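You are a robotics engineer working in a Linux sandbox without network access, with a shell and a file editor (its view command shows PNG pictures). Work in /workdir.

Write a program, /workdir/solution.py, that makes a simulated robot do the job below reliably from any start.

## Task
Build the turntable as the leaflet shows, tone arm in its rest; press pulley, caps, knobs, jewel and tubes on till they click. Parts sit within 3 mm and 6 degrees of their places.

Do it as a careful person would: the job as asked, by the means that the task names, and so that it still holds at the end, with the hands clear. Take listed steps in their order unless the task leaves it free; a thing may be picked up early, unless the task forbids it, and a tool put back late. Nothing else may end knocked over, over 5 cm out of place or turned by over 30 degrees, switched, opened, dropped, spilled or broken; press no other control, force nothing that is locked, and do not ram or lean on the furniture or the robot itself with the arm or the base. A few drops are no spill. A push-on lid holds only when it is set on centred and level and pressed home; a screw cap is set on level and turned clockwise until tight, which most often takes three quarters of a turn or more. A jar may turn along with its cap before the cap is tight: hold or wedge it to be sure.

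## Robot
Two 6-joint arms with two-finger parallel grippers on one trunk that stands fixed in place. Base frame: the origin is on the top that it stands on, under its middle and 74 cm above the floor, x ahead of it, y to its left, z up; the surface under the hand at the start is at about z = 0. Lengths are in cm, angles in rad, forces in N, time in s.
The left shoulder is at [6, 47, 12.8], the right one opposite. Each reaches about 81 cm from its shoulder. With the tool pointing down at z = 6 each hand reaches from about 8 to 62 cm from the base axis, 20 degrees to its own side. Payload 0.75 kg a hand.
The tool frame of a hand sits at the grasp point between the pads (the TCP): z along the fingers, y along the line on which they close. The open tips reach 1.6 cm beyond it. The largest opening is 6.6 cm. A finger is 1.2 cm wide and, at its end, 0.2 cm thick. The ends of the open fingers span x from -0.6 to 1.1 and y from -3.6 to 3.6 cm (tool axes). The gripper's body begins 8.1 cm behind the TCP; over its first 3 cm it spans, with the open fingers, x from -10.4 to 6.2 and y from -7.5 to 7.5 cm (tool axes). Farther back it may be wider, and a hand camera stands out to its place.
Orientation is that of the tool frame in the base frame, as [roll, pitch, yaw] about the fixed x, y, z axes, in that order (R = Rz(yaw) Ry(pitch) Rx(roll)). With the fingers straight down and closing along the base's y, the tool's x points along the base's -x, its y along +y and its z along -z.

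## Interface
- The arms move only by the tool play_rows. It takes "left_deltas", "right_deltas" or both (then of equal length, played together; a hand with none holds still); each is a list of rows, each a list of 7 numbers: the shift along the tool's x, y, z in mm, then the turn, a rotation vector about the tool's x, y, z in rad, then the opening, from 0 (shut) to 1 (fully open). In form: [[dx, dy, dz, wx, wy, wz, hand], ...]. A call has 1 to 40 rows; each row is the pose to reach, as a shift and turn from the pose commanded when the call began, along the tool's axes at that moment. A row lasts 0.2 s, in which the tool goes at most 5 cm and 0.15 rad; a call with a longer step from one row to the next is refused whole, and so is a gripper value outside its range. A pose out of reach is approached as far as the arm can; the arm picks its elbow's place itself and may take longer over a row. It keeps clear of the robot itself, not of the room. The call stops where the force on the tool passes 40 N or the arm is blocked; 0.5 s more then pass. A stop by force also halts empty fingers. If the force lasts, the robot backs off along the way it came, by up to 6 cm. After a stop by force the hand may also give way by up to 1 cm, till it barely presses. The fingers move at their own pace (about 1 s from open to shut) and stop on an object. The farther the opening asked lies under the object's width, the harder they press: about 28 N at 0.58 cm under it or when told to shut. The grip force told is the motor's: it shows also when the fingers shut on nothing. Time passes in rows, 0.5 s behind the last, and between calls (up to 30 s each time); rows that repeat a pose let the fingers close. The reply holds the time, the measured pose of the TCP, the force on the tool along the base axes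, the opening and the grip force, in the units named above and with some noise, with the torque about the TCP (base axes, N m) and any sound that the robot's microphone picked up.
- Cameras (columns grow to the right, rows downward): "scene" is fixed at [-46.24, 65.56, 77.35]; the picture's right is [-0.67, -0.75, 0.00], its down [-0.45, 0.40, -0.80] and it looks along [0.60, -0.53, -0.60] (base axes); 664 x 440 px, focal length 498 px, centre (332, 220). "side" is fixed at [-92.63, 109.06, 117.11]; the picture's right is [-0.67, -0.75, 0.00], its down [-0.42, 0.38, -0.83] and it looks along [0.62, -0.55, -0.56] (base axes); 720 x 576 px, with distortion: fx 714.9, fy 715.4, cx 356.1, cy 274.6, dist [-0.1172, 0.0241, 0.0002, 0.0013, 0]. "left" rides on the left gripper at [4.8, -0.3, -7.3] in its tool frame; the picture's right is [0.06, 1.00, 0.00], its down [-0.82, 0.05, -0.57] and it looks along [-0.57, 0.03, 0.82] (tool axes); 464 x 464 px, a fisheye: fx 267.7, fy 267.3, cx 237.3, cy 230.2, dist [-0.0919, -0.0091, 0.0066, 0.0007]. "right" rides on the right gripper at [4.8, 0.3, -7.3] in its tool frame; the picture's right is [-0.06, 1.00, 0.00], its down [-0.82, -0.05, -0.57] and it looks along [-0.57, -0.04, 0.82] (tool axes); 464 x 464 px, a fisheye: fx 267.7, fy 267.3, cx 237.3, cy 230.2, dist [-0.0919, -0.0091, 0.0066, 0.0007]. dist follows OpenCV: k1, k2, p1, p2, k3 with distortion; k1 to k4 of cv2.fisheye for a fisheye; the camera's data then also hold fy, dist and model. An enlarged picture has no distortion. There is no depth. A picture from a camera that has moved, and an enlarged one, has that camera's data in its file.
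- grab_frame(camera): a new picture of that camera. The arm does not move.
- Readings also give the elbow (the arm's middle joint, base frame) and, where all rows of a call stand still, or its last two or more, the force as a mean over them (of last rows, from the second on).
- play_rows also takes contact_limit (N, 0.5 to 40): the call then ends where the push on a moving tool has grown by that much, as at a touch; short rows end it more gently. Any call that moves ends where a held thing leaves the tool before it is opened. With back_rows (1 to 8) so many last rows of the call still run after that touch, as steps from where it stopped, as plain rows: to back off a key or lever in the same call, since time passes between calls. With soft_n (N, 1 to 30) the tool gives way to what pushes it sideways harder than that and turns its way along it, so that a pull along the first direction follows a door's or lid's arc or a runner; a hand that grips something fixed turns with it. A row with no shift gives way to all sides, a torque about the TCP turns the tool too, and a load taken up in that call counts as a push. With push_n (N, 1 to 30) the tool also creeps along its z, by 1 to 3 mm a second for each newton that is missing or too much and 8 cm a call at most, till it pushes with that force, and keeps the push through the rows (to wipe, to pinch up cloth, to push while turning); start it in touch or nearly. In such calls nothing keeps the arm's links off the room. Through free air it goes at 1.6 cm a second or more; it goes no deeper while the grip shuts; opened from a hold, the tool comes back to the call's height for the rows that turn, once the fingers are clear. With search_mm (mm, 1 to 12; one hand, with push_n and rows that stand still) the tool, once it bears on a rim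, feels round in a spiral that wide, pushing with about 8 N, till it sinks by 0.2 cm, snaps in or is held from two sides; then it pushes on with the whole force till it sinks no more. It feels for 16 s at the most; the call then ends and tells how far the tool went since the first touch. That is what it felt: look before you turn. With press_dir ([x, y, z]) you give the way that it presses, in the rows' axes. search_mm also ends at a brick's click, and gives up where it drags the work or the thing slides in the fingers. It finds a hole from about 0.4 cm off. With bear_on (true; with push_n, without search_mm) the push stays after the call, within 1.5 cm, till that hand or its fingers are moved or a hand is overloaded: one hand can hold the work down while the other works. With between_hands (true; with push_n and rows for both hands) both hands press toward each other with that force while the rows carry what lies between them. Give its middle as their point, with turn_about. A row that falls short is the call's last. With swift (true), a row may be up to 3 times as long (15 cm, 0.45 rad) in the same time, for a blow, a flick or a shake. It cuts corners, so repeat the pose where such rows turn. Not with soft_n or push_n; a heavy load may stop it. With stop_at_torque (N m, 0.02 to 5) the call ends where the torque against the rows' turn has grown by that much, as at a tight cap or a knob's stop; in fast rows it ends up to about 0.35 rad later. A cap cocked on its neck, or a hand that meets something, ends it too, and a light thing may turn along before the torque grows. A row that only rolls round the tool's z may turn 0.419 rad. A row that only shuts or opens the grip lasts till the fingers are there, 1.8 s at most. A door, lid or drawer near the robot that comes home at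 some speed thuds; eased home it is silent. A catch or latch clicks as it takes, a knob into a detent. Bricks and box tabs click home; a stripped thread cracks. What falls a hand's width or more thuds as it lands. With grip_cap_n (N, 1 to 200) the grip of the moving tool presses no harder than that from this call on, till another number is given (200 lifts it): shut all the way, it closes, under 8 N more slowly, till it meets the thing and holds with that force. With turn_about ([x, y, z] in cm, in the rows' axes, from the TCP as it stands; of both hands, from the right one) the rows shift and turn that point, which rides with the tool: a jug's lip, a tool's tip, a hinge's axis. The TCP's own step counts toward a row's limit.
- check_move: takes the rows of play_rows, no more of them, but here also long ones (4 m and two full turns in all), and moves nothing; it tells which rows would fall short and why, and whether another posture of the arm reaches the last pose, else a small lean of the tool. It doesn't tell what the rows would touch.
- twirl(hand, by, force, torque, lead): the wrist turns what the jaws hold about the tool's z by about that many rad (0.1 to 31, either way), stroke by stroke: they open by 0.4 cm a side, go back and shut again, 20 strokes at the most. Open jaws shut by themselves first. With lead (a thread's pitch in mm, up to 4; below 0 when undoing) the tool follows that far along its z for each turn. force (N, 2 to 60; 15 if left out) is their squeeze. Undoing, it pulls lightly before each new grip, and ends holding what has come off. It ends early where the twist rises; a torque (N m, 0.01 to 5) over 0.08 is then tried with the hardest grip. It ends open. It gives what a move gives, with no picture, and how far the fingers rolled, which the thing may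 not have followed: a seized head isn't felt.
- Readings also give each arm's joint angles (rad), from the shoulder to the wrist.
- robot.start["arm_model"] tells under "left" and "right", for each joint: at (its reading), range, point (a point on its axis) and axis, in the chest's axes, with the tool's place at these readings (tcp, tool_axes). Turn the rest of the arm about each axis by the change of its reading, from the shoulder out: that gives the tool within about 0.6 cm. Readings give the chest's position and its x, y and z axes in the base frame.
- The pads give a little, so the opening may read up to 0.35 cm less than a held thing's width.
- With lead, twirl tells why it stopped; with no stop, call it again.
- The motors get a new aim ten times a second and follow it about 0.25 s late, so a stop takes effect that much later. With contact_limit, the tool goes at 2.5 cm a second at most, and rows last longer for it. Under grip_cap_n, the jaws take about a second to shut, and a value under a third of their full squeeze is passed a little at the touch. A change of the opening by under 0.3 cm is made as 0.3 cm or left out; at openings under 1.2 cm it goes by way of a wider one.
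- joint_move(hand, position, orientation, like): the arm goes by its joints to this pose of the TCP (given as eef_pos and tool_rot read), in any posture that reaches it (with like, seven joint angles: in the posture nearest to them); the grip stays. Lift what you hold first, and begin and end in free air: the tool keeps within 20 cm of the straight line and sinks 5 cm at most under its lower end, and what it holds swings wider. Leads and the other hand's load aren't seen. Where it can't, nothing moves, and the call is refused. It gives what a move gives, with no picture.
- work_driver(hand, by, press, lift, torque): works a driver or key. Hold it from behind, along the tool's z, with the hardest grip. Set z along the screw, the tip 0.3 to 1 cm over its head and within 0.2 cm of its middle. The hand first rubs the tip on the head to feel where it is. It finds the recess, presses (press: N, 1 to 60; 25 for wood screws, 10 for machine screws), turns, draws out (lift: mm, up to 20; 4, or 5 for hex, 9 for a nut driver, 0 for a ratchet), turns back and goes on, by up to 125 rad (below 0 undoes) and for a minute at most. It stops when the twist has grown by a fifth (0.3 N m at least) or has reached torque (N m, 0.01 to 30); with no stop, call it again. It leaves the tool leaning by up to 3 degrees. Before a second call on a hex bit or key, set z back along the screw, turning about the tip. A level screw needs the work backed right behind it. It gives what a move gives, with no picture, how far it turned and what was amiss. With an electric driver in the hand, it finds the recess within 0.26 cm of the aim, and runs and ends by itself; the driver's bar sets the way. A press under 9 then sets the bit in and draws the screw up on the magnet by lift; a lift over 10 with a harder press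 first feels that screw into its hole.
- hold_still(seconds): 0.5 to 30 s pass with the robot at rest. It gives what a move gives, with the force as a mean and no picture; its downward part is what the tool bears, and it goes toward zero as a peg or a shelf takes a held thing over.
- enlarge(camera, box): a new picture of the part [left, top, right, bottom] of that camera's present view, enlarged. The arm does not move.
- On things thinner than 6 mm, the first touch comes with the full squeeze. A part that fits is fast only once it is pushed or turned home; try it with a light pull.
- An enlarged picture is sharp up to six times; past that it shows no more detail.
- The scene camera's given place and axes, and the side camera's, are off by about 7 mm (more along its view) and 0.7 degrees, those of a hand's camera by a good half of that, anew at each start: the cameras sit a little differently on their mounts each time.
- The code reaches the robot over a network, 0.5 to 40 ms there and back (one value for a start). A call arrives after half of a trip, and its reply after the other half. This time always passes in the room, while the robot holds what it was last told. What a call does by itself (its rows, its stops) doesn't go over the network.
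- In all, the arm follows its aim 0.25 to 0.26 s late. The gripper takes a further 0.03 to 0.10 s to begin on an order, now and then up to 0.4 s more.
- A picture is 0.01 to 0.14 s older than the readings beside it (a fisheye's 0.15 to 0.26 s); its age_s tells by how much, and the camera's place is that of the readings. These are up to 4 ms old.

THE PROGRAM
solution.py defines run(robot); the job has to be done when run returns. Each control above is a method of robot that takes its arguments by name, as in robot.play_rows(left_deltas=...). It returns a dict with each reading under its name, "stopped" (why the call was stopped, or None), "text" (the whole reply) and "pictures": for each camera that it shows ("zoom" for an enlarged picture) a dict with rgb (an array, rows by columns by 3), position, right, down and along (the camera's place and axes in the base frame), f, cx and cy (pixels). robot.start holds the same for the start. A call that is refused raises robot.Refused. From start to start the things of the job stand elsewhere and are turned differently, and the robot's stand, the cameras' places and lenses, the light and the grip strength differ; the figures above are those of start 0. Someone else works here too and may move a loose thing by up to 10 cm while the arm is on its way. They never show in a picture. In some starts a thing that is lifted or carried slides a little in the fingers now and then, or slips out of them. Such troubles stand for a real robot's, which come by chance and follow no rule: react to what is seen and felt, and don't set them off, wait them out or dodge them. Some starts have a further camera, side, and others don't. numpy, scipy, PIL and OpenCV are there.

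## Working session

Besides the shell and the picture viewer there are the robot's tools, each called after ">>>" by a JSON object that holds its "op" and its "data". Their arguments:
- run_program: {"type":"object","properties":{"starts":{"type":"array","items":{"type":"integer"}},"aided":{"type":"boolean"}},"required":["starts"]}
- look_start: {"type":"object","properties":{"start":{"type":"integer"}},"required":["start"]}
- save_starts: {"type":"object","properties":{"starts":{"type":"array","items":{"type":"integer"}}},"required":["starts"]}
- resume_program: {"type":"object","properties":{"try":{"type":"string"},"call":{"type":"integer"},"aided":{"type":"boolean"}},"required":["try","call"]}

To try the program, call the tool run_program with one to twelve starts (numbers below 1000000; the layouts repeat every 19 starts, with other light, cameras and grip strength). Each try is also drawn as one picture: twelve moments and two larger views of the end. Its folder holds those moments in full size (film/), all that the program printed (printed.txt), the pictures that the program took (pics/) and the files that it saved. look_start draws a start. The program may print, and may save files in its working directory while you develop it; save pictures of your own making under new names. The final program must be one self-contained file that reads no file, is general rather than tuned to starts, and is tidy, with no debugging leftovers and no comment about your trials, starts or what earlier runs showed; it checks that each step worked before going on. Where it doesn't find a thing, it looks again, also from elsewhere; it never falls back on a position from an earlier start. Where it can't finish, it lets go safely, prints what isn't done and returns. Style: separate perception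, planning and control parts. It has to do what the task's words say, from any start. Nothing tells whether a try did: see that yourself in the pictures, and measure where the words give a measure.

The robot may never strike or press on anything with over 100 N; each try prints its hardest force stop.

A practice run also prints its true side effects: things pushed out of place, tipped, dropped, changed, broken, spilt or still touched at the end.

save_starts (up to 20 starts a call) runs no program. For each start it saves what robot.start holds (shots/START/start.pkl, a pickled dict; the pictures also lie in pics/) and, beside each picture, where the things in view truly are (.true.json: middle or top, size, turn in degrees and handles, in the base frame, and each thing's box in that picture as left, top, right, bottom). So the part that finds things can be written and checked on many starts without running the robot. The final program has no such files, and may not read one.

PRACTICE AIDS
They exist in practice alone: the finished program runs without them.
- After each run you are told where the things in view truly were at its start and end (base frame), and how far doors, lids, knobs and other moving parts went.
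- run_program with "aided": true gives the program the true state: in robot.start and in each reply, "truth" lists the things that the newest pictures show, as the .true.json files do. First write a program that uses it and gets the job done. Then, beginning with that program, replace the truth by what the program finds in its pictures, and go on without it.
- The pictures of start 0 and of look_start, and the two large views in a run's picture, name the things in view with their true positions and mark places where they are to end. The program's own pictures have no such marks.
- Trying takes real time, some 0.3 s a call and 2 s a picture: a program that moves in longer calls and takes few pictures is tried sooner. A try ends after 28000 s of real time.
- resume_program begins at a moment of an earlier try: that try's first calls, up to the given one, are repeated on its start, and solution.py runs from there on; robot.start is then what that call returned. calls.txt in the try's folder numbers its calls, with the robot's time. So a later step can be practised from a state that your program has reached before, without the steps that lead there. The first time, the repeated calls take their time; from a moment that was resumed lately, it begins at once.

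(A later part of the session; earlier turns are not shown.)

>>> {"op": "run_program", "data": {"starts": [21,29,31,28,35,32,33,34,24,22,26,30]}}

```text
start 21: the program did not end by itself; ended at 140 s after 51 calls; force stops 0; side effects: none; picture: runs/033_start21/film.png
truly, at the start (base frame, cm): turntable plinth middle [31.1, -3.8, 5.5], turned -91.0 degrees; motor middle [16.2, 38.2, 2.3], turned 115.0 degrees; idler wheel middle [30.5, 29.4, 0.5], turned 177.0 degrees; thrust bearing middle [17.0, 27.1, 0.6], turned 73.0 degrees; drive drum middle [29.9, 49.8, 1.3], turned -73.0 degrees; platter middle [44.4, 30.3, 1.9], turned -6.0 degrees; counterweight middle [13.4, -3.9, 0.7], turned -110.0 degrees; arm rest middle [33.7, -53.2, 2.9], turned -1.0 degrees; arm pillar middle [19.6, -28.1, 2.9], turned 175.0 degrees; capacitor middle [22.5, -34.9, 1.9], turned -19.0 degrees; tone arm middle [34.2, -24.4, 1.6], turned -91.0 degrees; motor pulley middle [31.7, -38.0, 0.7], turned -148.0 degrees; idler cap middle [36.3, -44.9, 0.6], turned -105.0 degrees; spindle cap middle [37.7, -40.7, 0.7], turned 90.0 degrees; lamp jewel middle [30.2, -46.5, 0.7], turned -111.0 degrees; plain knob middle [38.2, -31.0, 0.9], turned 41.0 degrees
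truly, at the end (base frame, cm): turntable plinth middle [31.1, -3.8, 5.5], turned -91.0 degrees; motor middle [16.2, 38.2, 2.3], turned 115.0 degrees; idler wheel middle [30.5, 29.4, 0.5], turned 177.0 degrees; thrust bearing middle [17.0, 27.1, 0.6], turned 73.0 degrees; drive drum middle [29.9, 49.8, 1.3], turned -73.0 degrees; platter middle [44.4, 30.3, 1.9], turned -6.0 degrees; counterweight middle [13.4, -3.9, 0.7], turned -110.0 degrees; arm rest middle [33.7, -53.2, 2.9], turned -1.0 degrees; arm pillar middle [19.6, -28.1, 2.9], turned 175.0 degrees; capacitor middle [22.5, -34.9, 1.9], turned -19.0 degrees; tone arm middle [34.2, -24.4, 1.6], turned -91.0 degrees; motor pulley middle [31.7, -38.0, 0.7], turned -148.0 degrees; idler cap middle [36.3, -44.9, 0.6], turned -105.0 degrees; spindle cap middle [37.7, -40.7, 0.7], turned 90.0 degrees; lamp jewel middle [30.2, -46.5, 0.7], turned -111.0 degrees; plain knob middle [38.2, -31.0, 0.9], turned 41.0 degrees

start 29: the program ran to its end; ended at 1036 s after 484 calls; force stops 0; side effects: none; picture: runs/033_start29/film.png
truly, at the start (base frame, cm): turntable plinth middle [35.0, 9.7, 5.5], turned -91.0 degrees; motor middle [11.8, 17.0, 2.3], turned -18.0 degrees; idler wheel middle [32.6, 51.1, 0.5], turned -177.0 degrees; thrust bearing middle [41.5, 52.7, 0.6], turned -170.0 degrees; drive drum middle [6.2, 29.0, 1.3], turned 7.0 degrees; platter middle [37.4, 38.4, 1.9], turned 93.0 degrees; counterweight middle [11.6, -28.4, 0.7], turned 28.0 degrees; arm rest middle [20.1, 3.9, 2.9], turned -165.0 degrees; arm pillar middle [20.5, -41.4, 2.9], turned 140.0 degrees; capacitor middle [24.8, -31.2, 1.9], turned -32.0 degrees; tone arm middle [52.5, -19.2, 1.6], turned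 36.0 degrees; motor pulley middle [33.3, -16.6, 0.7], turned -76.0 degrees; idler cap middle [14.6, -6.6, 0.6], turned 40.0 degrees; spindle cap middle [19.3, -1.5, 0.7], turned 114.0 degrees; lamp jewel middle [41.9, -27.0, 0.7], turned -130.0 degrees; plain knob middle [33.5, -10.9, 0.9], turned 91.0 degrees
truly, at the end (base frame, cm): turntable plinth middle [35.0, 9.6, 5.5], turned -91.0 degrees; motor middle [35.7, 22.5, 4.5], turned -4.0 degrees; idler wheel middle [37.6, 20.7, 6.5], turned 91.0 degrees; thrust bearing middle [35.6, 16.6, 5.2], turned 99.0 degrees; drive drum middle [35.6, 16.6, 7.0], turned 20.0 degrees; platter middle [35.6, 16.6, 8.1], turned 60.0 degrees; counterweight middle [11.6, -28.4, 0.7], turned 28.0 degrees; arm rest middle [31.4, 3.5, 7.5], turned -91.0 degrees; arm pillar middle [16.3, -36.0, 1.3], turned -133.0 degrees; capacitor middle [43.8, 8.3, 6.5], turned 11.0 degrees; tone arm middle [52.5, -19.2, 1.6], turned 36.0 degrees; motor pulley middle [35.7, 22.5, 6.5], turned 16.0 degrees; idler cap middle [37.6, 20.7, 7.5], turned 23.0 degrees; spindle cap middle [35.6, 16.7, 10.9], turned 145.0 degrees; lamp jewel middle [26.0, 8.0, 5.5], turned -71.0 degrees; plain knob middle [26.9, 24.7, 5.7], turned 151.0 degrees
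Not done: arm pillar, tone arm, counterweight

start 31: the program ran to its end; ended at 1192 s after 548 calls; force stops 0; side effects: none; picture: runs/033_start31/film.png
truly, at the start (base frame, cm): turntable plinth middle [32.8, 10.2, 5.5], turned -91.0 degrees; motor middle [12.3, 24.0, 2.3], turned 99.0 degrees; idler wheel middle [17.1, 32.8, 0.5], turned 1.0 degrees; thrust bearing middle [25.1, 42.3, 0.6], turned -21.0 degrees; drive drum middle [38.7, 53.8, 1.3], turned 55.0 degrees; platter middle [38.0, 38.5, 1.9], turned -90.0 degrees; counterweight middle [17.2, 3.8, 0.7], turned 102.0 degrees; arm rest middle [43.1, -21.1, 2.9], turned -168.0 degrees; arm pillar middle [25.3, -19.6, 2.9], turned 131.0 degrees; capacitor middle [24.2, -45.7, 1.9], turned -151.0 degrees; tone arm middle [47.3, 12.9, 1.6], turned 180.0 degrees; motor pulley middle [49.2, -1.6, 0.7], turned -137.0 degrees; idler cap middle [16.2, -31.4, 0.6], turned -47.0 degrees; spindle cap middle [40.0, -29.7, 0.7], turned -177.0 degrees; lamp jewel middle [15.4, -10.9, 0.7], turned -164.0 degrees; plain knob middle [32.4, -42.2, 0.9], turned -14.0 degrees
truly, at the end (base frame, cm): turntable plinth middle [32.8, 10.1, 5.5], turned -91.0 degrees; motor middle [33.5, 22.9, 4.5], turned 113.0 degrees; idler wheel middle [35.4, 21.2, 6.5], turned -30.0 degrees; thrust bearing middle [33.4, 17.1, 5.2], turned -82.0 degrees; drive drum middle [33.4, 17.1, 7.0], turned -35.0 degrees; platter middle [33.4, 17.1, 8.1], turned -121.0 degrees; counterweight middle [41.4, 3.8, 11.0], turned 131.0 degrees; arm rest middle [29.2, 4.0, 7.5], turned -92.0 degrees; arm pillar middle [38.1, 3.8, 7.5], turned 131.0 degrees; capacitor middle [41.5, 8.8, 6.5], turned -47.0 degrees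; tone arm middle [32.6, 3.9, 10.1], turned -91.0 degrees; motor pulley middle [33.5, 22.9, 6.5], turned -123.0 degrees; spindle cap middle [33.4, 17.1, 10.8], turned -108.0 degrees; lamp jewel middle [23.7, 8.5, 5.5], turned -178.0 degrees; plain knob middle [28.7, -3.6, 5.7], turned 30.0 degrees; plain knob middle [24.8, 25.2, 5.7], turned 91.0 degrees
The turntable is built.

start 28: the program ran to its end; ended at 1241 s after 550 calls; force stops 0; side effects: none; picture: runs/033_start28/film.png
truly, at the start (base frame, cm): turntable plinth middle [25.0, 12.6, 5.5], turned 4.0 degrees; motor middle [16.8, 39.0, 2.3], turned 169.0 degrees; idler wheel middle [15.3, 29.4, 0.5], turned 91.0 degrees; thrust bearing middle [27.5, 46.7, 0.6], turned -12.0 degrees; drive drum middle [20.3, 55.6, 1.3], turned -80.0 degrees; platter middle [43.3, 46.8, 1.9], turned -120.0 degrees; counterweight middle [32.8, -12.1, 0.7], turned -49.0 degrees; arm rest middle [47.0, -32.6, 2.9], turned 75.0 degrees; arm pillar middle [19.0, -10.9, 2.9], turned 36.0 degrees; capacitor middle [23.7, -46.1, 1.9], turned 169.0 degrees; tone arm middle [25.3, -33.4, 1.6], turned 142.0 degrees; motor pulley middle [43.8, -27.1, 0.7], turned 23.0 degrees; idler cap middle [49.5, -41.3, 0.6], turned -133.0 degrees; spindle cap middle [48.4, 4.1, 0.7], turned -44.0 degrees; lamp jewel middle [39.7, -29.9, 0.7], turned -178.0 degrees; plain knob middle [13.1, -5.0, 0.9], turned -157.0 degrees
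truly, at the end (base frame, cm): turntable plinth middle [24.9, 12.6, 5.5], turned 4.0 degrees; motor middle [12.2, 12.1, 4.5], turned 99.0 degrees; idler wheel middle [13.6, 14.2, 6.5], turned -10.0 degrees; thrust bearing middle [17.9, 12.6, 5.2], turned -68.0 degrees; drive drum middle [17.9, 12.6, 7.0], turned -166.0 degrees; platter middle [17.9, 12.6, 8.1], turned 169.0 degrees; counterweight middle [30.5, 21.8, 11.0], turned -59.0 degrees; arm rest middle [31.4, 9.5, 7.5], turned 4.0 degrees; arm pillar middle [30.8, 18.4, 7.5], turned 53.0 degrees; capacitor middle [25.5, 21.5, 6.5], turned -96.0 degrees; tone arm middle [31.2, 13.0, 10.1], turned 4.0 degrees; motor pulley middle [12.2, 12.1, 6.5], turned 72.0 degrees; idler cap middle [13.7, 14.2, 7.5], turned -86.0 degrees; spindle cap middle [17.9, 12.6, 10.8], turned -69.0 degrees; lamp jewel middle [27.4, 3.7, 5.5], turned 158.0 degrees; plain knob middle [39.0, 9.7, 5.7], turned -118.0 degrees
The turntable is built.

start 35: the program ran to its end; ended at 1051 s after 490 calls; force stops 0; side effects: none; picture: runs/033_start35/film.png
truly, at the start (base frame, cm): turntable plinth middle [29.8, -5.7, 5.5], turned 10.0 degrees; motor middle [43.6, 15.0, 2.3], turned 168.0 degrees; idler wheel middle [23.0, 29.8, 0.5], turned 167.0 degrees; thrust bearing middle [19.8, 38.6, 0.6], turned 82.0 degrees; drive drum middle [40.4, 27.2, 1.3], turned -107.0 degrees; platter middle [38.4, 45.6, 1.9], turned -162.0 degrees; counterweight middle [10.1, -35.0, 0.7], turned 123.0 degrees; arm rest middle [33.9, -55.1, 2.9], turned 112.0 degrees; arm pillar middle [5.3, -12.1, 2.9], turned -112.0 degrees; capacitor middle [30.2, -34.1, 1.9], turned -80.0 degrees; tone arm middle [32.3, -23.9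, 1.6], turned -92.0 degrees; motor pulley middle [40.2, -27.9, 0.7], turned 68.0 degrees; idler cap middle [49.3, -25.4, 0.6], turned -145.0 degrees; spindle cap middle [53.9, -37.5, 0.7], turned -104.0 degrees; lamp jewel middle [17.9, -26.0, 0.7], turned 89.0 degrees; plain knob middle [29.2, -44.1, 0.9], turned -92.0 degrees
truly, at the end (base frame, cm): turntable plinth middle [29.8, -5.8, 5.5], turned 10.0 degrees; motor middle [17.1, -7.6, 4.5], turned 73.0 degrees; idler wheel middle [18.4, -5.3, 6.5], turned 57.0 degrees; thrust bearing middle [22.8, -6.5, 5.2], turned -59.0 degrees; drive drum middle [22.9, -6.5, 7.0], turned -128.0 degrees; platter middle [22.9, -6.5, 8.1], turned 116.0 degrees; counterweight middle [34.4, 4.0, 11.0], turned -47.0 degrees; arm rest middle [36.6, -8.1, 7.5], turned 10.0 degrees; arm pillar middle [35.0, 0.7, 7.5], turned -147.0 degrees; capacitor middle [29.4, 3.1, 6.5], turned -117.0 degrees; tone arm middle [35.9, -4.7, 10.1], turned 10.0 degrees; motor pulley middle [17.1, -7.6, 6.5], turned 107.0 degrees; idler cap middle [18.4, -5.3, 7.6], turned 76.0 degrees; spindle cap middle [22.9, -6.5, 10.8], turned -48.0 degrees; lamp jewel middle [33.2, -14.3, 5.5], turned 97.0 degrees; plain knob middle [44.1, -7.0, 5.7], turned -52.0 degrees
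The turntable is built.

start 32: the program ran to its end; ended at 1154 s after 533 calls; force stops 1, the hardest at 40 N; side effects: none; picture: runs/033_start32/film.png
truly, at the start (base frame, cm): turntable plinth middle [22.1, 5.3, 5.5], turned 101.0 degrees; motor middle [1.6, 20.6, 2.3], turned -151.0 degrees; idler wheel middle [19.0, 32.9, 0.5], turned 161.0 degrees; thrust bearing middle [42.2, 51.7, 0.6], turned 45.0 degrees; drive drum middle [26.5, 53.3, 1.3], turned 121.0 degrees; platter middle [39.2, 36.3, 1.9], turned 98.0 degrees; counterweight middle [40.2, -2.1, 0.7], turned -44.0 degrees; arm rest middle [34.5, -33.8, 2.9], turned -158.0 degrees; arm pillar middle [27.1, -51.3, 2.9], turned 133.0 degrees; capacitor middle [26.9, -36.6, 1.9], turned -137.0 degrees; tone arm middle [47.3, -20.7, 1.6], turned -173.0 degrees; motor pulley middle [22.8, -21.7, 0.7], turned 13.0 degrees; idler cap middle [34.3, -23.5, 0.6], turned 129.0 degrees; spindle cap middle [9.8, -19.8, 0.7], turned 113.0 degrees; lamp jewel middle [19.6, -40.9, 0.7], turned -128.0 degrees; plain knob middle [27.0, -20.0, 0.9], turned -118.0 degrees
truly, at the end (base frame, cm): turntable plinth middle [22.1, 5.3, 5.5], turned 101.0 degrees; motor middle [24.0, -7.3, 4.5], turned -110.0 degrees; idler wheel middle [21.8, -6.0, 6.5], turned 142.0 degrees; thrust bearing middle [22.9, -1.7, 5.2], turned -50.0 degrees; drive drum middle [22.9, -1.7, 7.0], turned 41.0 degrees; platter middle [22.9, -1.6, 8.1], turned 48.0 degrees; counterweight middle [12.2, 9.7, 11.0], turned -167.0 degrees; arm rest middle [24.3, 12.1, 7.5], turned -79.0 degrees; arm pillar middle [15.5, 10.3, 7.5], turned -128.0 degrees; capacitor middle [13.2, 4.8, 6.5], turned -82.0 degrees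; tone arm middle [20.9, 11.4, 10.1], turned 101.0 degrees; motor pulley middle [24.0, -7.3, 6.5], turned 69.0 degrees; idler cap middle [21.8, -6.1, 7.5], turned -176.0 degrees; spindle cap middle [22.9, -1.6, 10.8], turned 93.0 degrees; lamp jewel middle [30.6, 8.8, 5.5], turned 63.0 degrees; plain knob middle [27.5, 20.4, 5.7], turned -93.0 degrees
The turntable is built.

start 33: the program ran to its end; ended at 1129 s after 544 calls; force stops 0; side effects: none; picture: runs/033_start33/film.png
truly, at the start (base frame, cm): turntable plinth middle [31.7, -2.1, 5.5], turned -89.0 degrees; motor middle [23.3, 18.4, 2.3], turned -179.0 degrees; idler wheel middle [14.3, 5.5, 0.5], turned -17.0 degrees; thrust bearing middle [32.3, 18.7, 0.6], turned 39.0 degrees; drive drum middle [28.4, 34.8, 1.3], turned -30.0 degrees; platter middle [48.2, 39.0, 1.9], turned 82.0 degrees; counterweight middle [32.5, -23.4, 0.7], turned 154.0 degrees; arm rest middle [43.0, -26.9, 2.9], turned -3.0 degrees; arm pillar middle [47.6, -13.8, 2.9], turned -141.0 degrees; capacitor middle [26.9, -58.2, 1.9], turned -158.0 degrees; tone arm middle [9.9, -17.1, 1.6], turned 143.0 degrees; motor pulley middle [32.3, -29.5, 0.7], turned -8.0 degrees; idler cap middle [34.9, -52.9, 0.6], turned 2.0 degrees; spindle cap middle [42.6, -42.6, 0.7], turned -36.0 degrees; lamp jewel middle [4.7, -28.9, 0.7], turned 126.0 degrees; plain knob middle [30.3, -34.7, 0.9], turned -175.0 degrees
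truly, at the end (base frame, cm): turntable plinth middle [31.7, -2.1, 5.5], turned -89.0 degrees; motor middle [31.9, 10.7, 4.5], turned -178.0 degrees; idler wheel middle [34.0, 9.0, 6.5], turned -15.0 degrees; thrust bearing middle [32.1, 4.8, 5.2], turned 27.0 degrees; drive drum middle [32.1, 4.9, 7.0], turned -74.0 degrees; platter middle [32.1, 4.9, 8.1], turned 38.0 degrees; counterweight middle [40.6, -8.2, 11.0], turned 111.0 degrees; arm rest middle [28.3, -8.4, 7.5], turned 91.0 degrees; arm pillar middle [37.3, -8.3, 7.5], turned -141.0 degrees; capacitor middle [40.5, -3.1, 6.5], turned -82.0 degrees; tone arm middle [31.8, -8.4, 10.1], turned -88.0 degrees; motor pulley middle [31.9, 10.7, 6.5], turned 22.0 degrees; idler cap middle [33.9, 9.0, 7.5], turned 47.0 degrees; spindle cap middle [32.1, 4.9, 10.8], turned 26.0 degrees; lamp jewel middle [22.7, -4.1, 5.5], turned 126.0 degrees; plain knob middle [28.2, -16.0, 5.7], turned -145.0 degrees
The turntable is built.

start 34: the program ran to its end; ended at 2218 s after 890 calls; force stops 0; side effects: none; picture: runs/033_start34/film.png
truly, at the start (base frame, cm): turntable plinth middle [30.7, -12.9, 5.5], turned 92.0 degrees; motor middle [2.9, 25.9, 2.3], turned 86.0 degrees; idler wheel middle [13.5, 5.2, 0.5], turned -79.0 degrees; thrust bearing middle [27.5, 36.7, 0.6], turned -47.0 degrees; drive drum middle [13.4, 16.1, 1.3], turned 117.0 degrees; platter middle [38.8, 21.1, 1.9], turned -12.0 degrees; counterweight middle [21.7, -40.8, 0.7], turned -88.0 degrees; arm rest middle [45.8, -29.1, 2.9], turned -42.0 degrees; arm pillar middle [33.5, -56.2, 2.9], turned -6.0 degrees; capacitor middle [42.8, -64.7, 1.9], turned -170.0 degrees; tone arm middle [33.6, -35.0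, 1.6], turned -88.0 degrees; motor pulley middle [32.0, -41.1, 0.7], turned -46.0 degrees; idler cap middle [26.8, -40.7, 0.6], turned -77.0 degrees; spindle cap middle [27.4, -54.6, 0.7], turned 123.0 degrees; lamp jewel middle [18.8, -45.9, 0.7], turned 52.0 degrees; plain knob middle [34.7, -49.3, 0.9], turned 173.0 degrees
truly, at the end (base frame, cm): turntable plinth middle [30.6, -12.6, 5.5], turned 93.0 degrees; motor middle [30.7, -25.4, 4.5], turned -2.0 degrees; idler wheel middle [28.7, -23.9, 6.5], turned -47.0 degrees; thrust bearing middle [30.4, -19.6, 5.2], turned -68.0 degrees; drive drum middle [30.4, -19.7, 7.0], turned 74.0 degrees; platter middle [30.5, -19.7, 8.1], turned -73.0 degrees; counterweight middle [21.7, -40.8, 0.7], turned -88.0 degrees; arm rest middle [43.3, -15.5, 3.0], turned -52.0 degrees; arm pillar middle [33.5, -56.2, 2.9], turned -6.0 degrees; capacitor middle [21.8, -11.9, 6.5], turned -77.0 degrees; tone arm middle [33.6, -35.0, 1.6], turned -88.0 degrees; spindle cap middle [30.5, -19.6, 10.8], turned -175.0 degrees; lamp jewel middle [39.6, -10.4, 5.5], turned 87.0 degrees; plain knob middle [38.2, 1.5, 5.7], turned -141.0 degrees; plain knob middle [33.8, 1.3, 5.7], turned 164.0 degrees; plain knob middle [39.6, -27.1, 5.7], turned -179.0 degrees
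Not done: arm rest, arm pillar, tone arm, counterweight

start 24: the program ran to its end; ended at 1355 s after 658 calls; force stops 0; side effects: none; picture: runs/033_start24/film.png
truly, at the start (base frame, cm): turntable plinth middle [31.7, -4.7, 5.5], turned -160.0 degrees; motor middle [8.2, 34.5, 2.3], turned -125.0 degrees; idler wheel middle [27.0, 43.7, 0.5], turned -177.0 degrees; thrust bearing middle [15.7, 22.9, 0.6], turned -32.0 degrees; drive drum middle [42.1, 45.4, 1.3], turned 101.0 degrees; platter middle [34.7, 26.2, 1.9], turned -82.0 degrees; counterweight middle [33.5, -43.6, 0.7], turned -118.0 degrees; arm rest middle [26.4, -49.7, 2.9], turned 9.0 degrees; arm pillar middle [27.7, -56.2, 2.9], turned -79.0 degrees; capacitor middle [33.0, -32.3, 1.9], turned 84.0 degrees; tone arm middle [33.5, -23.8, 1.6], turned -90.0 degrees; motor pulley middle [20.8, -43.2, 0.7], turned -142.0 degrees; idler cap middle [21.8, -54.8, 0.6], turned -118.0 degrees; spindle cap middle [31.3, -27.7, 0.7], turned -153.0 degrees; lamp jewel middle [40.9, -41.5, 0.7], turned 121.0 degrees; plain knob middle [45.8, -32.6, 0.9], turned -56.0 degrees
truly, at the end (base frame, cm): turntable plinth middle [31.6, -4.7, 5.5], turned -160.0 degrees; motor middle [43.8, -0.8, 4.5], turned 43.0 degrees; idler wheel middle [42.9, -3.1, 6.5], turned -83.0 degrees; thrust bearing middle [38.4, -2.8, 5.2], turned 19.0 degrees; drive drum middle [38.4, -2.8, 7.0], turned 45.0 degrees; platter middle [38.4, -2.7, 8.1], turned -107.0 degrees; counterweight middle [29.0, -15.2, 11.0], turned -24.0 degrees; arm rest middle [24.6, -3.6, 7.5], turned 20.0 degrees; arm pillar middle [27.8, -12.0, 7.5], turned 18.0 degrees; capacitor middle [33.5, -13.4, 6.5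], turned 102.0 degrees; tone arm middle [25.9, -6.9, 10.1], turned -159.0 degrees; motor pulley middle [43.8, -0.8, 6.5], turned 100.0 degrees; idler cap middle [42.9, -3.2, 7.5], turned 20.0 degrees; spindle cap middle [38.4, -2.8, 10.8], turned 136.0 degrees; lamp jewel middle [26.8, 3.1, 5.5], turned -175.0 degrees; plain knob middle [15.9, -1.8, 5.7], turned 8.0 degrees
The turntable is built.

start 22: the program ran to its end; ended at 1401 s after 648 calls; force stops 0; side effects: none; picture: runs/033_start22/film.png
truly, at the start (base frame, cm): turntable plinth middle [30.0, 13.2, 5.5], turned -88.0 degrees; motor middle [13.0, 11.6, 2.3], turned -114.0 degrees; idler wheel middle [8.5, 35.1, 0.5], turned -22.0 degrees; thrust bearing middle [13.9, 69.9, 0.6], turned 71.0 degrees; drive drum middle [10.0, 26.0, 1.3], turned -65.0 degrees; platter middle [32.1, 55.2, 1.9], turned 12.0 degrees; counterweight middle [28.1, -16.4, 0.7], turned -57.0 degrees; arm rest middle [36.4, -10.7, 2.9], turned -108.0 degrees; arm pillar middle [17.4, -35.7, 2.9], turned -147.0 degrees; capacitor middle [43.6, -11.9, 1.9], turned 98.0 degrees; tone arm middle [22.1, -7.5, 1.6], turned -93.0 degrees; motor pulley middle [34.5, -17.0, 0.7], turned 150.0 degrees; idler cap middle [54.2, -16.2, 0.6], turned 130.0 degrees; spindle cap middle [15.7, -27.4, 0.7], turned -48.0 degrees; lamp jewel middle [20.0, -22.0, 0.7], turned 141.0 degrees; plain knob middle [8.4, 4.4, 0.9], turned 167.0 degrees
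truly, at the end (base frame, cm): turntable plinth middle [30.0, 13.2, 5.5], turned -88.0 degrees; motor middle [30.1, 26.0, 4.5], turned -100.0 degrees; idler wheel middle [32.0, 24.4, 6.5], turned 55.0 degrees; thrust bearing middle [30.3, 20.2, 5.2], turned -59.0 degrees; drive drum middle [30.3, 20.2, 7.0], turned -63.0 degrees; platter middle [30.2, 20.2, 8.1], turned -47.0 degrees; counterweight middle [39.0, 7.4, 11.0], turned -99.0 degrees; arm rest middle [26.7, 6.8, 7.5], turned -88.0 degrees; arm pillar middle [35.7, 7.2, 7.5], turned 140.0 degrees; capacitor middle [38.9, 12.3, 6.5], turned 73.0 degrees; tone arm middle [30.2, 6.9, 10.1], turned -87.0 degrees; motor pulley middle [30.1, 26.0, 6.5], turned -117.0 degrees; idler cap middle [32.1, 24.4, 7.5], turned -78.0 degrees; spindle cap middle [30.3, 20.2, 10.8], turned 41.0 degrees; lamp jewel middle [21.1, 11.1, 5.5], turned 129.0 degrees; plain knob middle [21.2, 27.8, 5.7], turned 124.0 degrees
The turntable is built.

start 26: the program ran to its end; ended at 1200 s after 534 calls; force stops 0; side effects: none; picture: runs/033_start26/film.png
truly, at the start (base frame, cm): turntable plinth middle [32.0, 8.0, 5.5], turned -90.0 degrees; motor middle [21.1, 49.0, 2.3], turned -122.0 degrees; idler wheel middle [12.5, 26.1, 0.5], turned -95.0 degrees; thrust bearing middle [18.6, 40.3, 0.6], turned 65.0 degrees; drive drum middle [10.9, 18.4, 1.3], turned -74.0 degrees; platter middle [40.6, 44.1, 1.9], turned 41.0 degrees; counterweight middle [12.7, -26.4, 0.7], turned -100.0 degrees; arm rest middle [17.9, -2.9, 2.9], turned -141.0 degrees; arm pillar middle [24.4, -15.4, 2.9], turned -176.0 degrees; capacitor middle [55.7, -27.4, 1.9], turned -103.0 degrees; tone arm middle [45.8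, 3.4, 1.6], turned -180.0 degrees; motor pulley middle [9.9, 12.3, 0.7], turned 38.0 degrees; idler cap middle [43.1, -30.6, 0.6], turned -44.0 degrees; spindle cap middle [10.6, -17.9, 0.7], turned -53.0 degrees; lamp jewel middle [15.8, -16.5, 0.7], turned -109.0 degrees; plain knob middle [33.2, -19.3, 0.9], turned 51.0 degrees
truly, at the end (base frame, cm): turntable plinth middle [32.0, 8.0, 5.5], turned -90.0 degrees; motor middle [32.5, 20.8, 4.5], turned 163.0 degrees; idler wheel middle [34.5, 19.1, 6.5], turned -95.0 degrees; thrust bearing middle [32.5, 15.0, 5.2], turned 34.0 degrees; drive drum middle [32.5, 15.0, 7.0], turned -74.0 degrees; platter middle [32.5, 15.0, 8.1], turned 0.0 degrees; counterweight middle [40.7, 1.8, 11.0], turned 161.0 degrees; arm rest middle [28.4, 1.7, 7.5], turned -90.0 degrees; arm pillar middle [37.4, 1.8, 7.5], turned -177.0 degrees; capacitor middle [40.8, 6.8, 6.5], turned -12.0 degrees; tone arm middle [31.9, 1.7, 10.1], turned -89.0 degrees; motor pulley middle [32.5, 20.8, 6.5], turned 67.0 degrees; idler cap middle [34.4, 19.1, 7.5], turned -15.0 degrees; spindle cap middle [32.5, 15.0, 10.8], turned -24.0 degrees; lamp jewel middle [23.0, 6.2, 5.5], turned 143.0 degrees; plain knob middle [28.1, -5.8, 5.7], turned 67.0 degrees
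The turntable is built.

start 30: the program ran to its end; ended at 4468 s after 1987 calls; force stops 0; side effects: none; picture: runs/033_start30/film.png
truly, at the start (base frame, cm): turntable plinth middle [33.9, 8.2, 5.5], turned -96.0 degrees; motor middle [29.7, 44.0, 2.3], turned -75.0 degrees; idler wheel middle [5.2, 25.9, 0.5], turned 177.0 degrees; thrust bearing middle [30.1, 61.6, 0.6], turned -163.0 degrees; drive drum middle [16.0, 23.1, 1.3], turned -11.0 degrees; platter middle [45.5, 43.0, 1.9], turned 70.0 degrees; counterweight middle [40.8, -33.1, 0.7], turned -73.0 degrees; arm rest middle [13.7, -15.3, 2.9], turned -127.0 degrees; arm pillar middle [27.6, -24.1, 2.9], turned -119.0 degrees; capacitor middle [10.1, -10.9, 1.9], turned 73.0 degrees; tone arm middle [34.0, -14.0, 1.6], turned -94.0 degrees; motor pulley middle [9.0, -20.1, 0.7], turned -55.0 degrees; idler cap middle [48.1, -19.8, 0.6], turned -132.0 degrees; spindle cap middle [41.8, -19.8, 0.7], turned -116.0 degrees; lamp jewel middle [9.6, -25.2, 0.7], turned -22.0 degrees; plain knob middle [8.3, -5.3, 0.9], turned 94.0 degrees
truly, at the end (base frame, cm): turntable plinth middle [33.9, 8.2, 5.5], turned -96.0 degrees; motor middle [35.8, 20.8, 4.5], turned -142.0 degrees; idler wheel middle [37.5, 19.0, 6.5], turned -174.0 degrees; thrust bearing middle [35.1, 15.1, 5.2], turned 86.0 degrees; drive drum middle [35.2, 15.1, 7.0], turned -32.0 degrees; platter middle [35.2, 15.1, 8.1], turned 21.0 degrees; counterweight middle [40.8, -33.1, 0.7], turned -73.0 degrees; arm rest middle [29.8, 2.4, 7.5], turned -96.0 degrees; arm pillar middle [38.7, 1.4, 7.5], turned -51.0 degrees; capacitor middle [42.5, 6.0, 6.5], turned 113.0 degrees; tone arm middle [34.0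, -14.0, 1.6], turned -94.0 degrees; motor pulley middle [35.8, 20.8, 6.5], turned -59.0 degrees; idler cap middle [37.5, 19.0, 7.5], turned 72.0 degrees; spindle cap middle [35.2, 15.1, 10.8], turned -47.0 degrees; lamp jewel middle [24.8, 7.4, 5.5], turned -74.0 degrees; plain knob middle [27.3, 23.9, 5.7], turned 72.0 degrees
Not done: tone arm, counterweight
```

```bash
cd /workdir; ls runs/033_start21; cat runs/033_start21/printed.txt | tail -n 20; tail -n 4 runs/033_start21/calls.txt | cut -c1-200; echo; grep -E "trying|  !|jump|search|Stopped|Traceback|left out" runs/033_*/dev.txt | sed 's/runs.033_start//; s/.dev.txt//' | grep -v "^3[04]" | cut -c1-170
```

```text
calls.txt
film
film.png
pics
printed.txt
solution.py
48 138.4 s grab_frame
49 138.8 s enlarge
50 139.5 s enlarge
51 140.4 s enlarge

22: search survey 20 -> [] calls 58
22:idler cap: the fingers came down on something; trying again
22: search find_again ['idler cap'] -> [] calls 4
22: search find_again ['arm pillar'] -> [] calls 3
22:arm pillar: it does not go onto its seat; trying again
22:   jump right 580 [0.1, -1.49, 0.16, -0.06, -0.26, 0.08]
24: search survey 20 -> [] calls 56
24: search find_again ['thrust bearing'] -> [] calls 6
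24:   jump left 520 [-0.11, -1.02, -1.73, 0.13, 0.17, 0.14]
26: search survey 20 -> [] calls 62
28: search survey 20 -> [] calls 65
28: search find_again ['motor'] -> [] calls 3
28:   jump right 462 [-0.11, -1.61, 0.77, 0.24, -0.7, -0.47]
29: search survey 20 -> [] calls 61
29:   ! 458 insert stopped in row 8 (right hand): the held thing left the tool; the commanded pose is now the None
29:arm pillar: the right hand does not hold the part; trying again
29:   jump right 461 [0.07, -0.23, -0.86, -0.05, 0.18, -0.16]
29: search find_again ['arm pillar'] -> [] calls 8
29:Stopped: the arm pillar cannot be reached.
31: search survey 20 -> [] calls 67
31:   jump right 491 [0.09, -2.67, 1.9, -0.09, -1.46, -0.02]
32: search survey 20 -> [] calls 58
32:   ! 347 press_home stopped in row 3 (left hand): the force on the tool passed its limit at 40 N (the readings None
32:   jump left 351 [-0.12, -0.16, -0.9, -0.01, 0.18, -0.46]
33: search survey 20 -> [] calls 60
33:   ! short 375 pick ached as far as the arm can: row 6 (row 6: the arm would meet the robot's body; short by 0.8 cm and 0.0 rad) | right joints allow a turn about the 
33:   ! short 376 pick ached as far as the arm can: row 2 (row 2: the arm would meet the robot's body; short by 0.3 cm and 0.0 rad) | right joints allow a turn about the 
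33:tube: the fingers came down on something; trying again
33:   jump right 382 [1.04, -1.66, 3.59, 0.39, -2.52, 0.31]
33: search find_again ['tube'] -> [] calls 5
35: search survey 20 -> [] calls 58
35: search find_again ['idler cap'] -> [] calls 4
```

```bash
cd /workdir && sed -n '/^17 arm/,$p' runs/033_start29/dev.txt | cut -c1-220; echo ======; sed -n '/^16 arm/,$p' runs/033_start34/dev.txt | cut -c1-200 | head -n 40
```

```text
17 arm pillar call 451
 move  right 0 -12 up seat [20.18, -41.48, 2.89] cost 1.57 cpu 0
 hover 0.65 [20.21, -41.69, 2.88]
   ! 458 insert stopped in row 8 (right hand): the held thing left the tool; the commanded pose is now the None
arm pillar: the right hand does not hold the part; trying again
   jump right 461 [0.07, -0.23, -0.86, -0.05, 0.18, -0.16]
  believe False arm pillar 0 [15.8, -36.1, 1.3] e0.26 c0.50 g0.95=0.41; arm pillar 0 [15.3, -36.2, 1.3] e0.15 c0.88 g0.74=0.35; counterweight 1 [16.7, -36.9, 0.7] e0.15 c0.93 g0.64=0.34;
  believe True arm pillar 0 [15.9, -36.2, 1.3] e0.31 c0.73 g0.94=0.50; counterweight 1 [17.0, -37.5, 0.6] e0.17 c0.86 g0.59=0.36; arm pillar 1 [17.2, -37.4, 2.9] e0.14 c0.94 g0.70=0.34;
 search find_again ['arm pillar'] -> [] calls 8
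Stopped: the arm pillar cannot be reached.
Not done: arm pillar, tone arm, counterweight
======
16 arm rest call 468
 move  right 90 0 up seat [45.63, -29.72, 2.91] cost 1.02 cpu 0
 hover 0.11 [45.83, -27.85, 2.91]
  believe False arm rest 0 [43.1, -15.4, 0.9] e0.20 c0.89 g0.70=0.40; arm rest -1 [42.0, -13.7, 2.9] e0.08 c0.95 g0.67=0.26; tube 0 [43.5, -15.8, 1.1] e0.13 c0.44 g0.72=0.26;
  believe False arm rest -1 [42.8, -13.8, 2.9] e0.15 c0.85 g0.79=0.35; arm rest -1 [42.5, -14.5, 2.9] e0.18 c0.50 g0.74=0.33; arm rest -1 [43.1, -13.9, 2.9] e0.13 c0.87 g0.77=0.32;
  believe False arm rest 0 [44.0, -17.6, 0.9] e0.24 c0.78 g0.81=0.44; arm rest 1 [42.9, -15.6, 2.9] e0.28 c0.57 g0.88=0.44; arm rest 0 [43.9, -17.7, 1.2] e0.22 c0.79 g0.61=0.40;
  believe False arm rest -1 [43.6, -17.1, 2.9] e0.23 c0.64 g0.62=0.38; arm rest -1 [43.6, -17.1, 2.9] e0.22 c0.64 g0.62=0.37; arm rest -1 [42.6, -14.2, 2.9] e0.24 c0.50 g0.69=0.37;
  believe False thrust bearing 1 [55.4, 14.2, 0.6] e0.24 c0.98 g0.26=0.37; arm rest -1 [52.9, 7.7, 2.9] e0.12 c0.56 g0.17=0.20; arm rest 0 [53.2, 7.5, 0.9] e0.12 c0.57 g0.13=0.20;
  believe False arm rest 1 [43.5, -16.8, 2.9] e0.15 c0.74 g0.68=0.33; arm rest -1 [44.0, -16.4, 2.9] e0.12 c0.93 g0.64=0.31; arm rest -1 [44.0, -16.2, 2.9] e0.11 c0.91 g0.64=0.30;
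  believe False tube 0 [43.0, -17.8, 1.1] e0.22 c0.44 g0.96=0.36; tube 0 [44.4, -16.7, 1.1] e0.13 c0.44 g0.96=0.29; tube 0 [44.7, -16.8, 1.1] e0.12 c0.37 g0.96=0.26;
  believe False arm rest -1 [32.5, -12.6, 11.7] e0.22 c0.92 g0.50=0.39; arm rest 0 [33.6, -15.0, 5.9] e0.26 c0.50 g0.63=0.37; arm rest 1 [32.4, -12.3, 7.5] e0.20 c0.67 g0.64=0.36;
  believe False arm rest 0 [34.5, -12.9, 10.1] e0.17 c0.54 g0.32=0.27; motor 1 [34.8, -14.0, 11.1] e0.11 c0.49 g0.44=0.23; tube 0 [33.4, -12.6, 9.9] e0.14 c0.35 g0.37=0.22;
  believe False tube 0 [33.5, -11.5, 9.9] e0.23 c0.37 g0.30=0.28; tube 0 [33.6, -11.4, 9.8] e0.21 c0.32 g0.30=0.25; arm rest -1 [33.3, -14.0, 11.8] e0.08 c0.93 g0.43=0.24;
  believe False arm rest -1 [36.4, -13.1, 7.5] e0.12 c0.50 g0.67=0.26; arm rest 0 [37.0, -14.3, 5.8] e0.11 c0.50 g0.65=0.25; arm rest -1 [36.2, -12.7, 7.5] e0.11 c0.50 g0.63=0.25;
  believe False arm rest 1 [22.7, -18.9, 11.7] e0.24 c0.98 g0.62=0.44; arm rest -1 [22.6, -20.1, 11.7] e0.18 c0.97 g0.61=0.38; arm rest 0 [22.9, -18.6, 10.0] e0.17 c0.89 g0.58=0.36;
  believe False arm rest -1 [22.5, -20.5, 11.7] e0.39 c0.50 g0.67=0.46; arm rest 1 [22.6, -19.0, 11.7] e0.24 c0.99 g0.64=0.45; arm rest 1 [22.3, -20.2, 11.7] e0.22 c0.67 g0.62=0.38;
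  believe False arm rest -1 [22.4, -19.5, 11.7] e0.23 c0.72 g0.37=0.35; arm rest 0 [22.5, -18.6, 10.0] e0.18 c0.68 g0.37=0.31; arm rest 0 [22.3, -19.0, 9.8] e0.17 c0.74 g0.34=0.30;
  believe False arm rest -1 [21.1, 1.3, 7.5] e0.20 c0.50 g0.91=0.35; arm rest -1 [21.2, 1.3, 7.5] e0.15 c0.50 g0.85=0.31; arm rest -1 [21.1, 1.3, 7.5] e0.20 c0.11 g0.92=0.22;
 search search_deck ['arm rest'] -> ['arm rest'] calls 38
  believe False arm rest -1 [43.5, -16.3, 2.9] e0.24 c0.71 g0.52=0.39; tube 0 [43.5, -16.7, 1.1] e0.23 c0.50 g0.70=0.37; arm rest 1 [43.4, -16.0, 2.9] e0.19 c0.67 g0.45=0.33;
  believe False arm rest -1 [44.0, -16.4, 2.9] e0.11 c0.91 g0.66=0.30; arm rest 0 [43.9, -16.4, 0.9] e0.11 c0.84 g0.70=0.29; arm rest -1 [43.9, -16.3, 2.9] e0.10 c0.91 g0.68=0.28;
  believe False arm rest -1 [44.5, -16.7, 2.9] e0.24 c0.62 g0.83=0.41; arm rest 0 [44.2, -17.8, 0.9] e0.21 c0.79 g0.85=0.41; arm rest 0 [43.9, -18.1, 0.9] e0.20 c0.79 g0.73=0.39;
  believe False arm rest -1 [56.1, 6.7, 2.9] e0.33 c0.71 g0.06=0.29; arm rest -1 [56.0, 6.6, 2.9] e0.28 c0.65 g0.06=0.26; thrust bearing 1 [55.8, 6.6, 0.6] e0.19 c0.97 g0.06=0.24;
  believe False tube 0 [42.7, -17.7, 1.1] e0.33 c0.45 g0.80=0.43; tube 0 [43.1, -17.2, 1.1] e0.28 c0.50 g0.67=0.39; tube 0 [43.3, -17.4, 1.1] e0.22 c0.49 g0.76=0.36;
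  believe False tube 0 [44.0, -16.6, 1.1] e0.23 c0.49 g0.84=0.38; arm rest -1 [43.4, -14.8, 2.9] e0.13 c0.97 g0.75=0.34; arm rest -1 [43.6, -15.5, 2.9] e0.11 c1.00 g0.65=0.31;
  believe False tube 0 [43.2, -15.6, 1.1] e0.23 c0.46 g0.77=0.36; arm rest -1 [42.9, -16.4, 2.9] e0.19 c0.84 g0.43=0.35; tube 0 [43.3, -15.7, 1.1] e0.21 c0.46 g0.74=0.35;
  believe False tube 0 [44.2, -19.8, 1.1] e0.19 c0.42 g0.78=0.32; arm rest -1 [43.4, -13.7, 2.9] e0.12 c0.89 g0.80=0.31; arm rest -1 [43.7, -14.1, 2.9] e0.09 c0.98 g0.79=0.28;
  believe False arm rest -1 [43.7, -16.3, 2.9] e0.21 c0.86 g0.93=0.43; arm rest -1 [43.9, -16.9, 2.9] e0.23 c0.79 g0.82=0.43; arm rest -1 [44.0, -16.5, 2.9] e0.18 c0.87 g0.86=0.39;
  believe False tone arm 1 [58.2, 11.4, 1.5] e0.29 c0.55 g0.55=0.40; arm rest -1 [58.4, 10.2, 2.9] e0.33 c0.46 g0.29=0.35; arm rest -1 [58.6, 10.0, 2.9] e0.29 c0.64 g0.23=0.35;
  believe False arm rest 0 [43.7, -16.2, 0.9] e0.27 c0.81 g0.75=0.46; arm rest 0 [43.7, -16.4, 0.9] e0.25 c0.86 g0.72=0.45; arm rest 0 [43.7, -16.2, 1.2] e0.20 c0.77 g0.88=0.41;
  believe False tube 0 [45.2, -13.0, 1.1] e0.33 c0.47 g0.77=0.43; tube 0 [44.9, -14.0, 1.1] e0.36 c0.42 g0.71=0.43; arm rest 0 [44.8, -14.5, 1.2] e0.12 c0.85 g0.96=0.32;
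  believe False arm rest -1 [43.3, -14.8, 2.9] e0.16 c0.98 g0.77=0.37; tube 0 [43.9, -16.3, 1.1] e0.22 c0.45 g0.86=0.36; tube 0 [44.0, -16.4, 1.1] e0.19 c0.55 g0.80=0.35;
  believe False arm rest 1 [43.3, -16.1, 2.9] e0.29 c0.62 g0.45=0.40; arm rest -1 [43.1, -13.4, 2.9] e0.19 c0.92 g0.77=0.40; tube 0 [43.8, -16.3, 1.1] e0.18 c0.56 g0.79=0.34;
  believe False arm rest 0 [44.3, -18.3, 1.0] e0.21 c0.91 g0.92=0.44; arm rest 0 [43.8, -17.7, 1.2] e0.22 c0.73 g0.73=0.40; arm rest 0 [44.0, -18.5, 1.0] e0.19 c0.92 g0.69=0.39;
  believe False arm rest -1 [22.7, -21.5, 11.7] e0.19 c0.91 g0.45=0.36; arm rest -1 [22.7, -21.5, 11.7] e0.23 c0.58 g0.43=0.35; arm rest 1 [33.6, -27.6, 11.7] e0.18 c0.69 g0.49=0.33;
  believe False arm rest 0 [41.3, -13.1, 5.6] e0.25 c0.68 g0.91=0.44; arm rest 0 [26.0, -1.2, 5.6] e0.13 c0.50 g0.92=0.29; arm rest 0 [25.8, 0.2, 5.8] e0.09 c0.50 g0.85=0.23;
  believe False arm rest 0 [41.7, -13.6, 5.5] e0.21 c0.74 g0.89=0.41; arm rest 0 [42.2, -13.4, 5.6] e0.16 c0.75 g0.94=0.36; tube 0 [42.4, -12.0, 5.6] e0.26 c0.30 g0.96=0.35;
  believe False arm rest -1 [38.5, -14.9, 7.5] e0.12 c0.50 g0.75=0.27; arm rest -1 [38.6, -15.0, 7.5] e0.11 c0.50 g0.75=0.26; tube 0 [41.5, -14.9, 5.7] e0.11 c0.49 g0.77=0.26;
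  believe False arm rest -1 [22.3, -19.7, 11.7] e0.21 c0.81 g0.32=0.35; arm rest 0 [23.7, -26.4, 5.9] e0.15 c0.50 g0.97=0.31; arm rest 0 [24.0, -27.2, 5.6] e0.15 c0.50 g0.97=0.31;
  believe False arm rest 1 [24.5, -14.8, 7.5] e0.27 c0.85 g0.37=0.41; arm rest 1 [23.7, -15.5, 7.5] e0.18 c0.71 g0.43=0.32; arm rest 0 [21.0, -0.4, 5.7] e0.15 c0.50 g0.74=0.29;
```

```bash
cd /workdir && sed -n '/^17 arm/,$p' runs/033_start30/dev.txt | grep -v believe | cut -c1-200 | head -n 30; grep -c . runs/033_start30/dev.txt; grep -E "trying|  !|jump|search|Stopped|Traceback|left out" runs/033_start34/dev.txt | cut -c1-150; ls runs/033_start34/pics | sed -n '1,3p'; grep -n "grab_frame\|enlarge" runs/033_start34/calls.txt | awk -F: '$1>460 && $1<500' | tr '\n' ';'
```

```text
17 arm pillar call 772
 move  right 0 12 up seat [27.86, -23.69, 2.91] cost 1.19 cpu 0
 hover 0.61 [28.26, -23.91, 2.83]
   ! 779 insert stopped in row 8 (right hand): the held thing left the tool; the commanded pose is now the None
arm pillar: the right hand does not hold the part; trying again
   jump right 782 [0.03, -0.55, -0.58, -0.13, 0.25, 0.06]
 search find_again ['arm pillar'] -> [] calls 15
 move  right 0 -35 ly seat [27.3, -27.35, 1.3] cost 4.38 cpu 10
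 hover 0.17 [30.73, -27.89, 1.3]
 search find_again ['arm pillar'] -> [] calls 11
 move  right 0 -35 ly seat [27.33, -27.34, 1.3] cost 4.38 cpu 8
 hover 0.19 [30.49, -28.18, 1.3]
 search find_again ['arm pillar'] -> [] calls 11
 move  right 0 -35 ly seat [27.31, -27.34, 1.3] cost 4.38 cpu 8
 hover 0.18 [30.71, -27.73, 1.28]
 search search_deck ['arm pillar'] -> ['arm pillar'] calls 22
 search find_again ['arm pillar'] -> [] calls 45
 move  right 0 -35 ly seat [27.3, -27.37, 1.3] cost 4.38 cpu 17
 hover 0.17 [30.61, -27.9, 1.28]
 search search_deck ['arm pillar'] -> ['arm pillar'] calls 30
 search search_deck ['arm pillar'] -> ['arm pillar'] calls 25
 search search_deck ['arm pillar'] -> ['arm pillar'] calls 31
 search find_again ['arm pillar'] -> ['arm pillar'] calls 202
 search search_deck ['arm pillar'] -> ['arm pillar'] calls 27
 search find_again ['arm pillar'] -> [] calls 62
 move  right 0 -35 ly seat [26.15, -28.02, 1.3] cost 4.77 cpu 95
 hover 0.21 [28.31, -25.52, 1.34]
 search search_deck ['arm pillar'] -> ['arm pillar'] calls 24
 search find_again ['arm pillar'] -> [] calls 76
 move  right 0 -35 ly seat [25.95, -28.55, 1.35] cost 4.78 cpu 33
532
 search survey 20 -> [] calls 61
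   ! short 354 insert as far as the arm can: row 6 (row 6: joint 5 at its end (1 is at the shoulder); short by 1.2 cm and 0.0 rad) | right joints allo
   jump right 354 [91.4, -27.08, 56.76, -61.94, -82.44, 107.4]
 search search_deck ['arm rest'] -> ['arm rest'] calls 38
 search search_deck ['arm rest'] -> ['arm rest'] calls 35
 search search_deck ['arm rest'] -> ['arm rest'] calls 35
 search find_again ['arm rest'] -> ['arm rest'] calls 243
 search search_deck ['arm rest'] -> ['arm rest'] calls 20
 search search_deck ['arm rest'] -> ['arm rest'] calls 29
 search search_deck ['arm rest'] -> ['arm rest'] calls 29
 search find_again ['arm rest'] -> ['arm rest'] calls 176
Stopped: the arm rest is not to be found.
000_left.json
000_left.png
000_right.json
468:468 1020.9 s grab_frame;470:470 1024.7 s grab_frame;472:472 1032.1 s grab_frame;473:473 1032.6 s enlarge;475:475 1040.6 s grab_frame;476:476 1040.9 s enlarge;479:479 1052.3 s grab_frame;480:480 1052.7 s enlarge;483:483 1068.0 s grab_frame;484:484 1068.5 s enlarge;485:485 1069.9 s enlarge;487:487 1078.3 s grab_frame;488:488 1078.6 s enlarge;491:491 1090.5 s grab_frame;492:492 1090.7 s enlarge;494:494 1099.1 s grab_frame;495:495 1099.3 s enlarge;496:496 1100.2 s enlarge;497:497 1100.9 s enlarge;498:498 1101.6 s enlarge;499:499 1102.3 s enlarge;
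```

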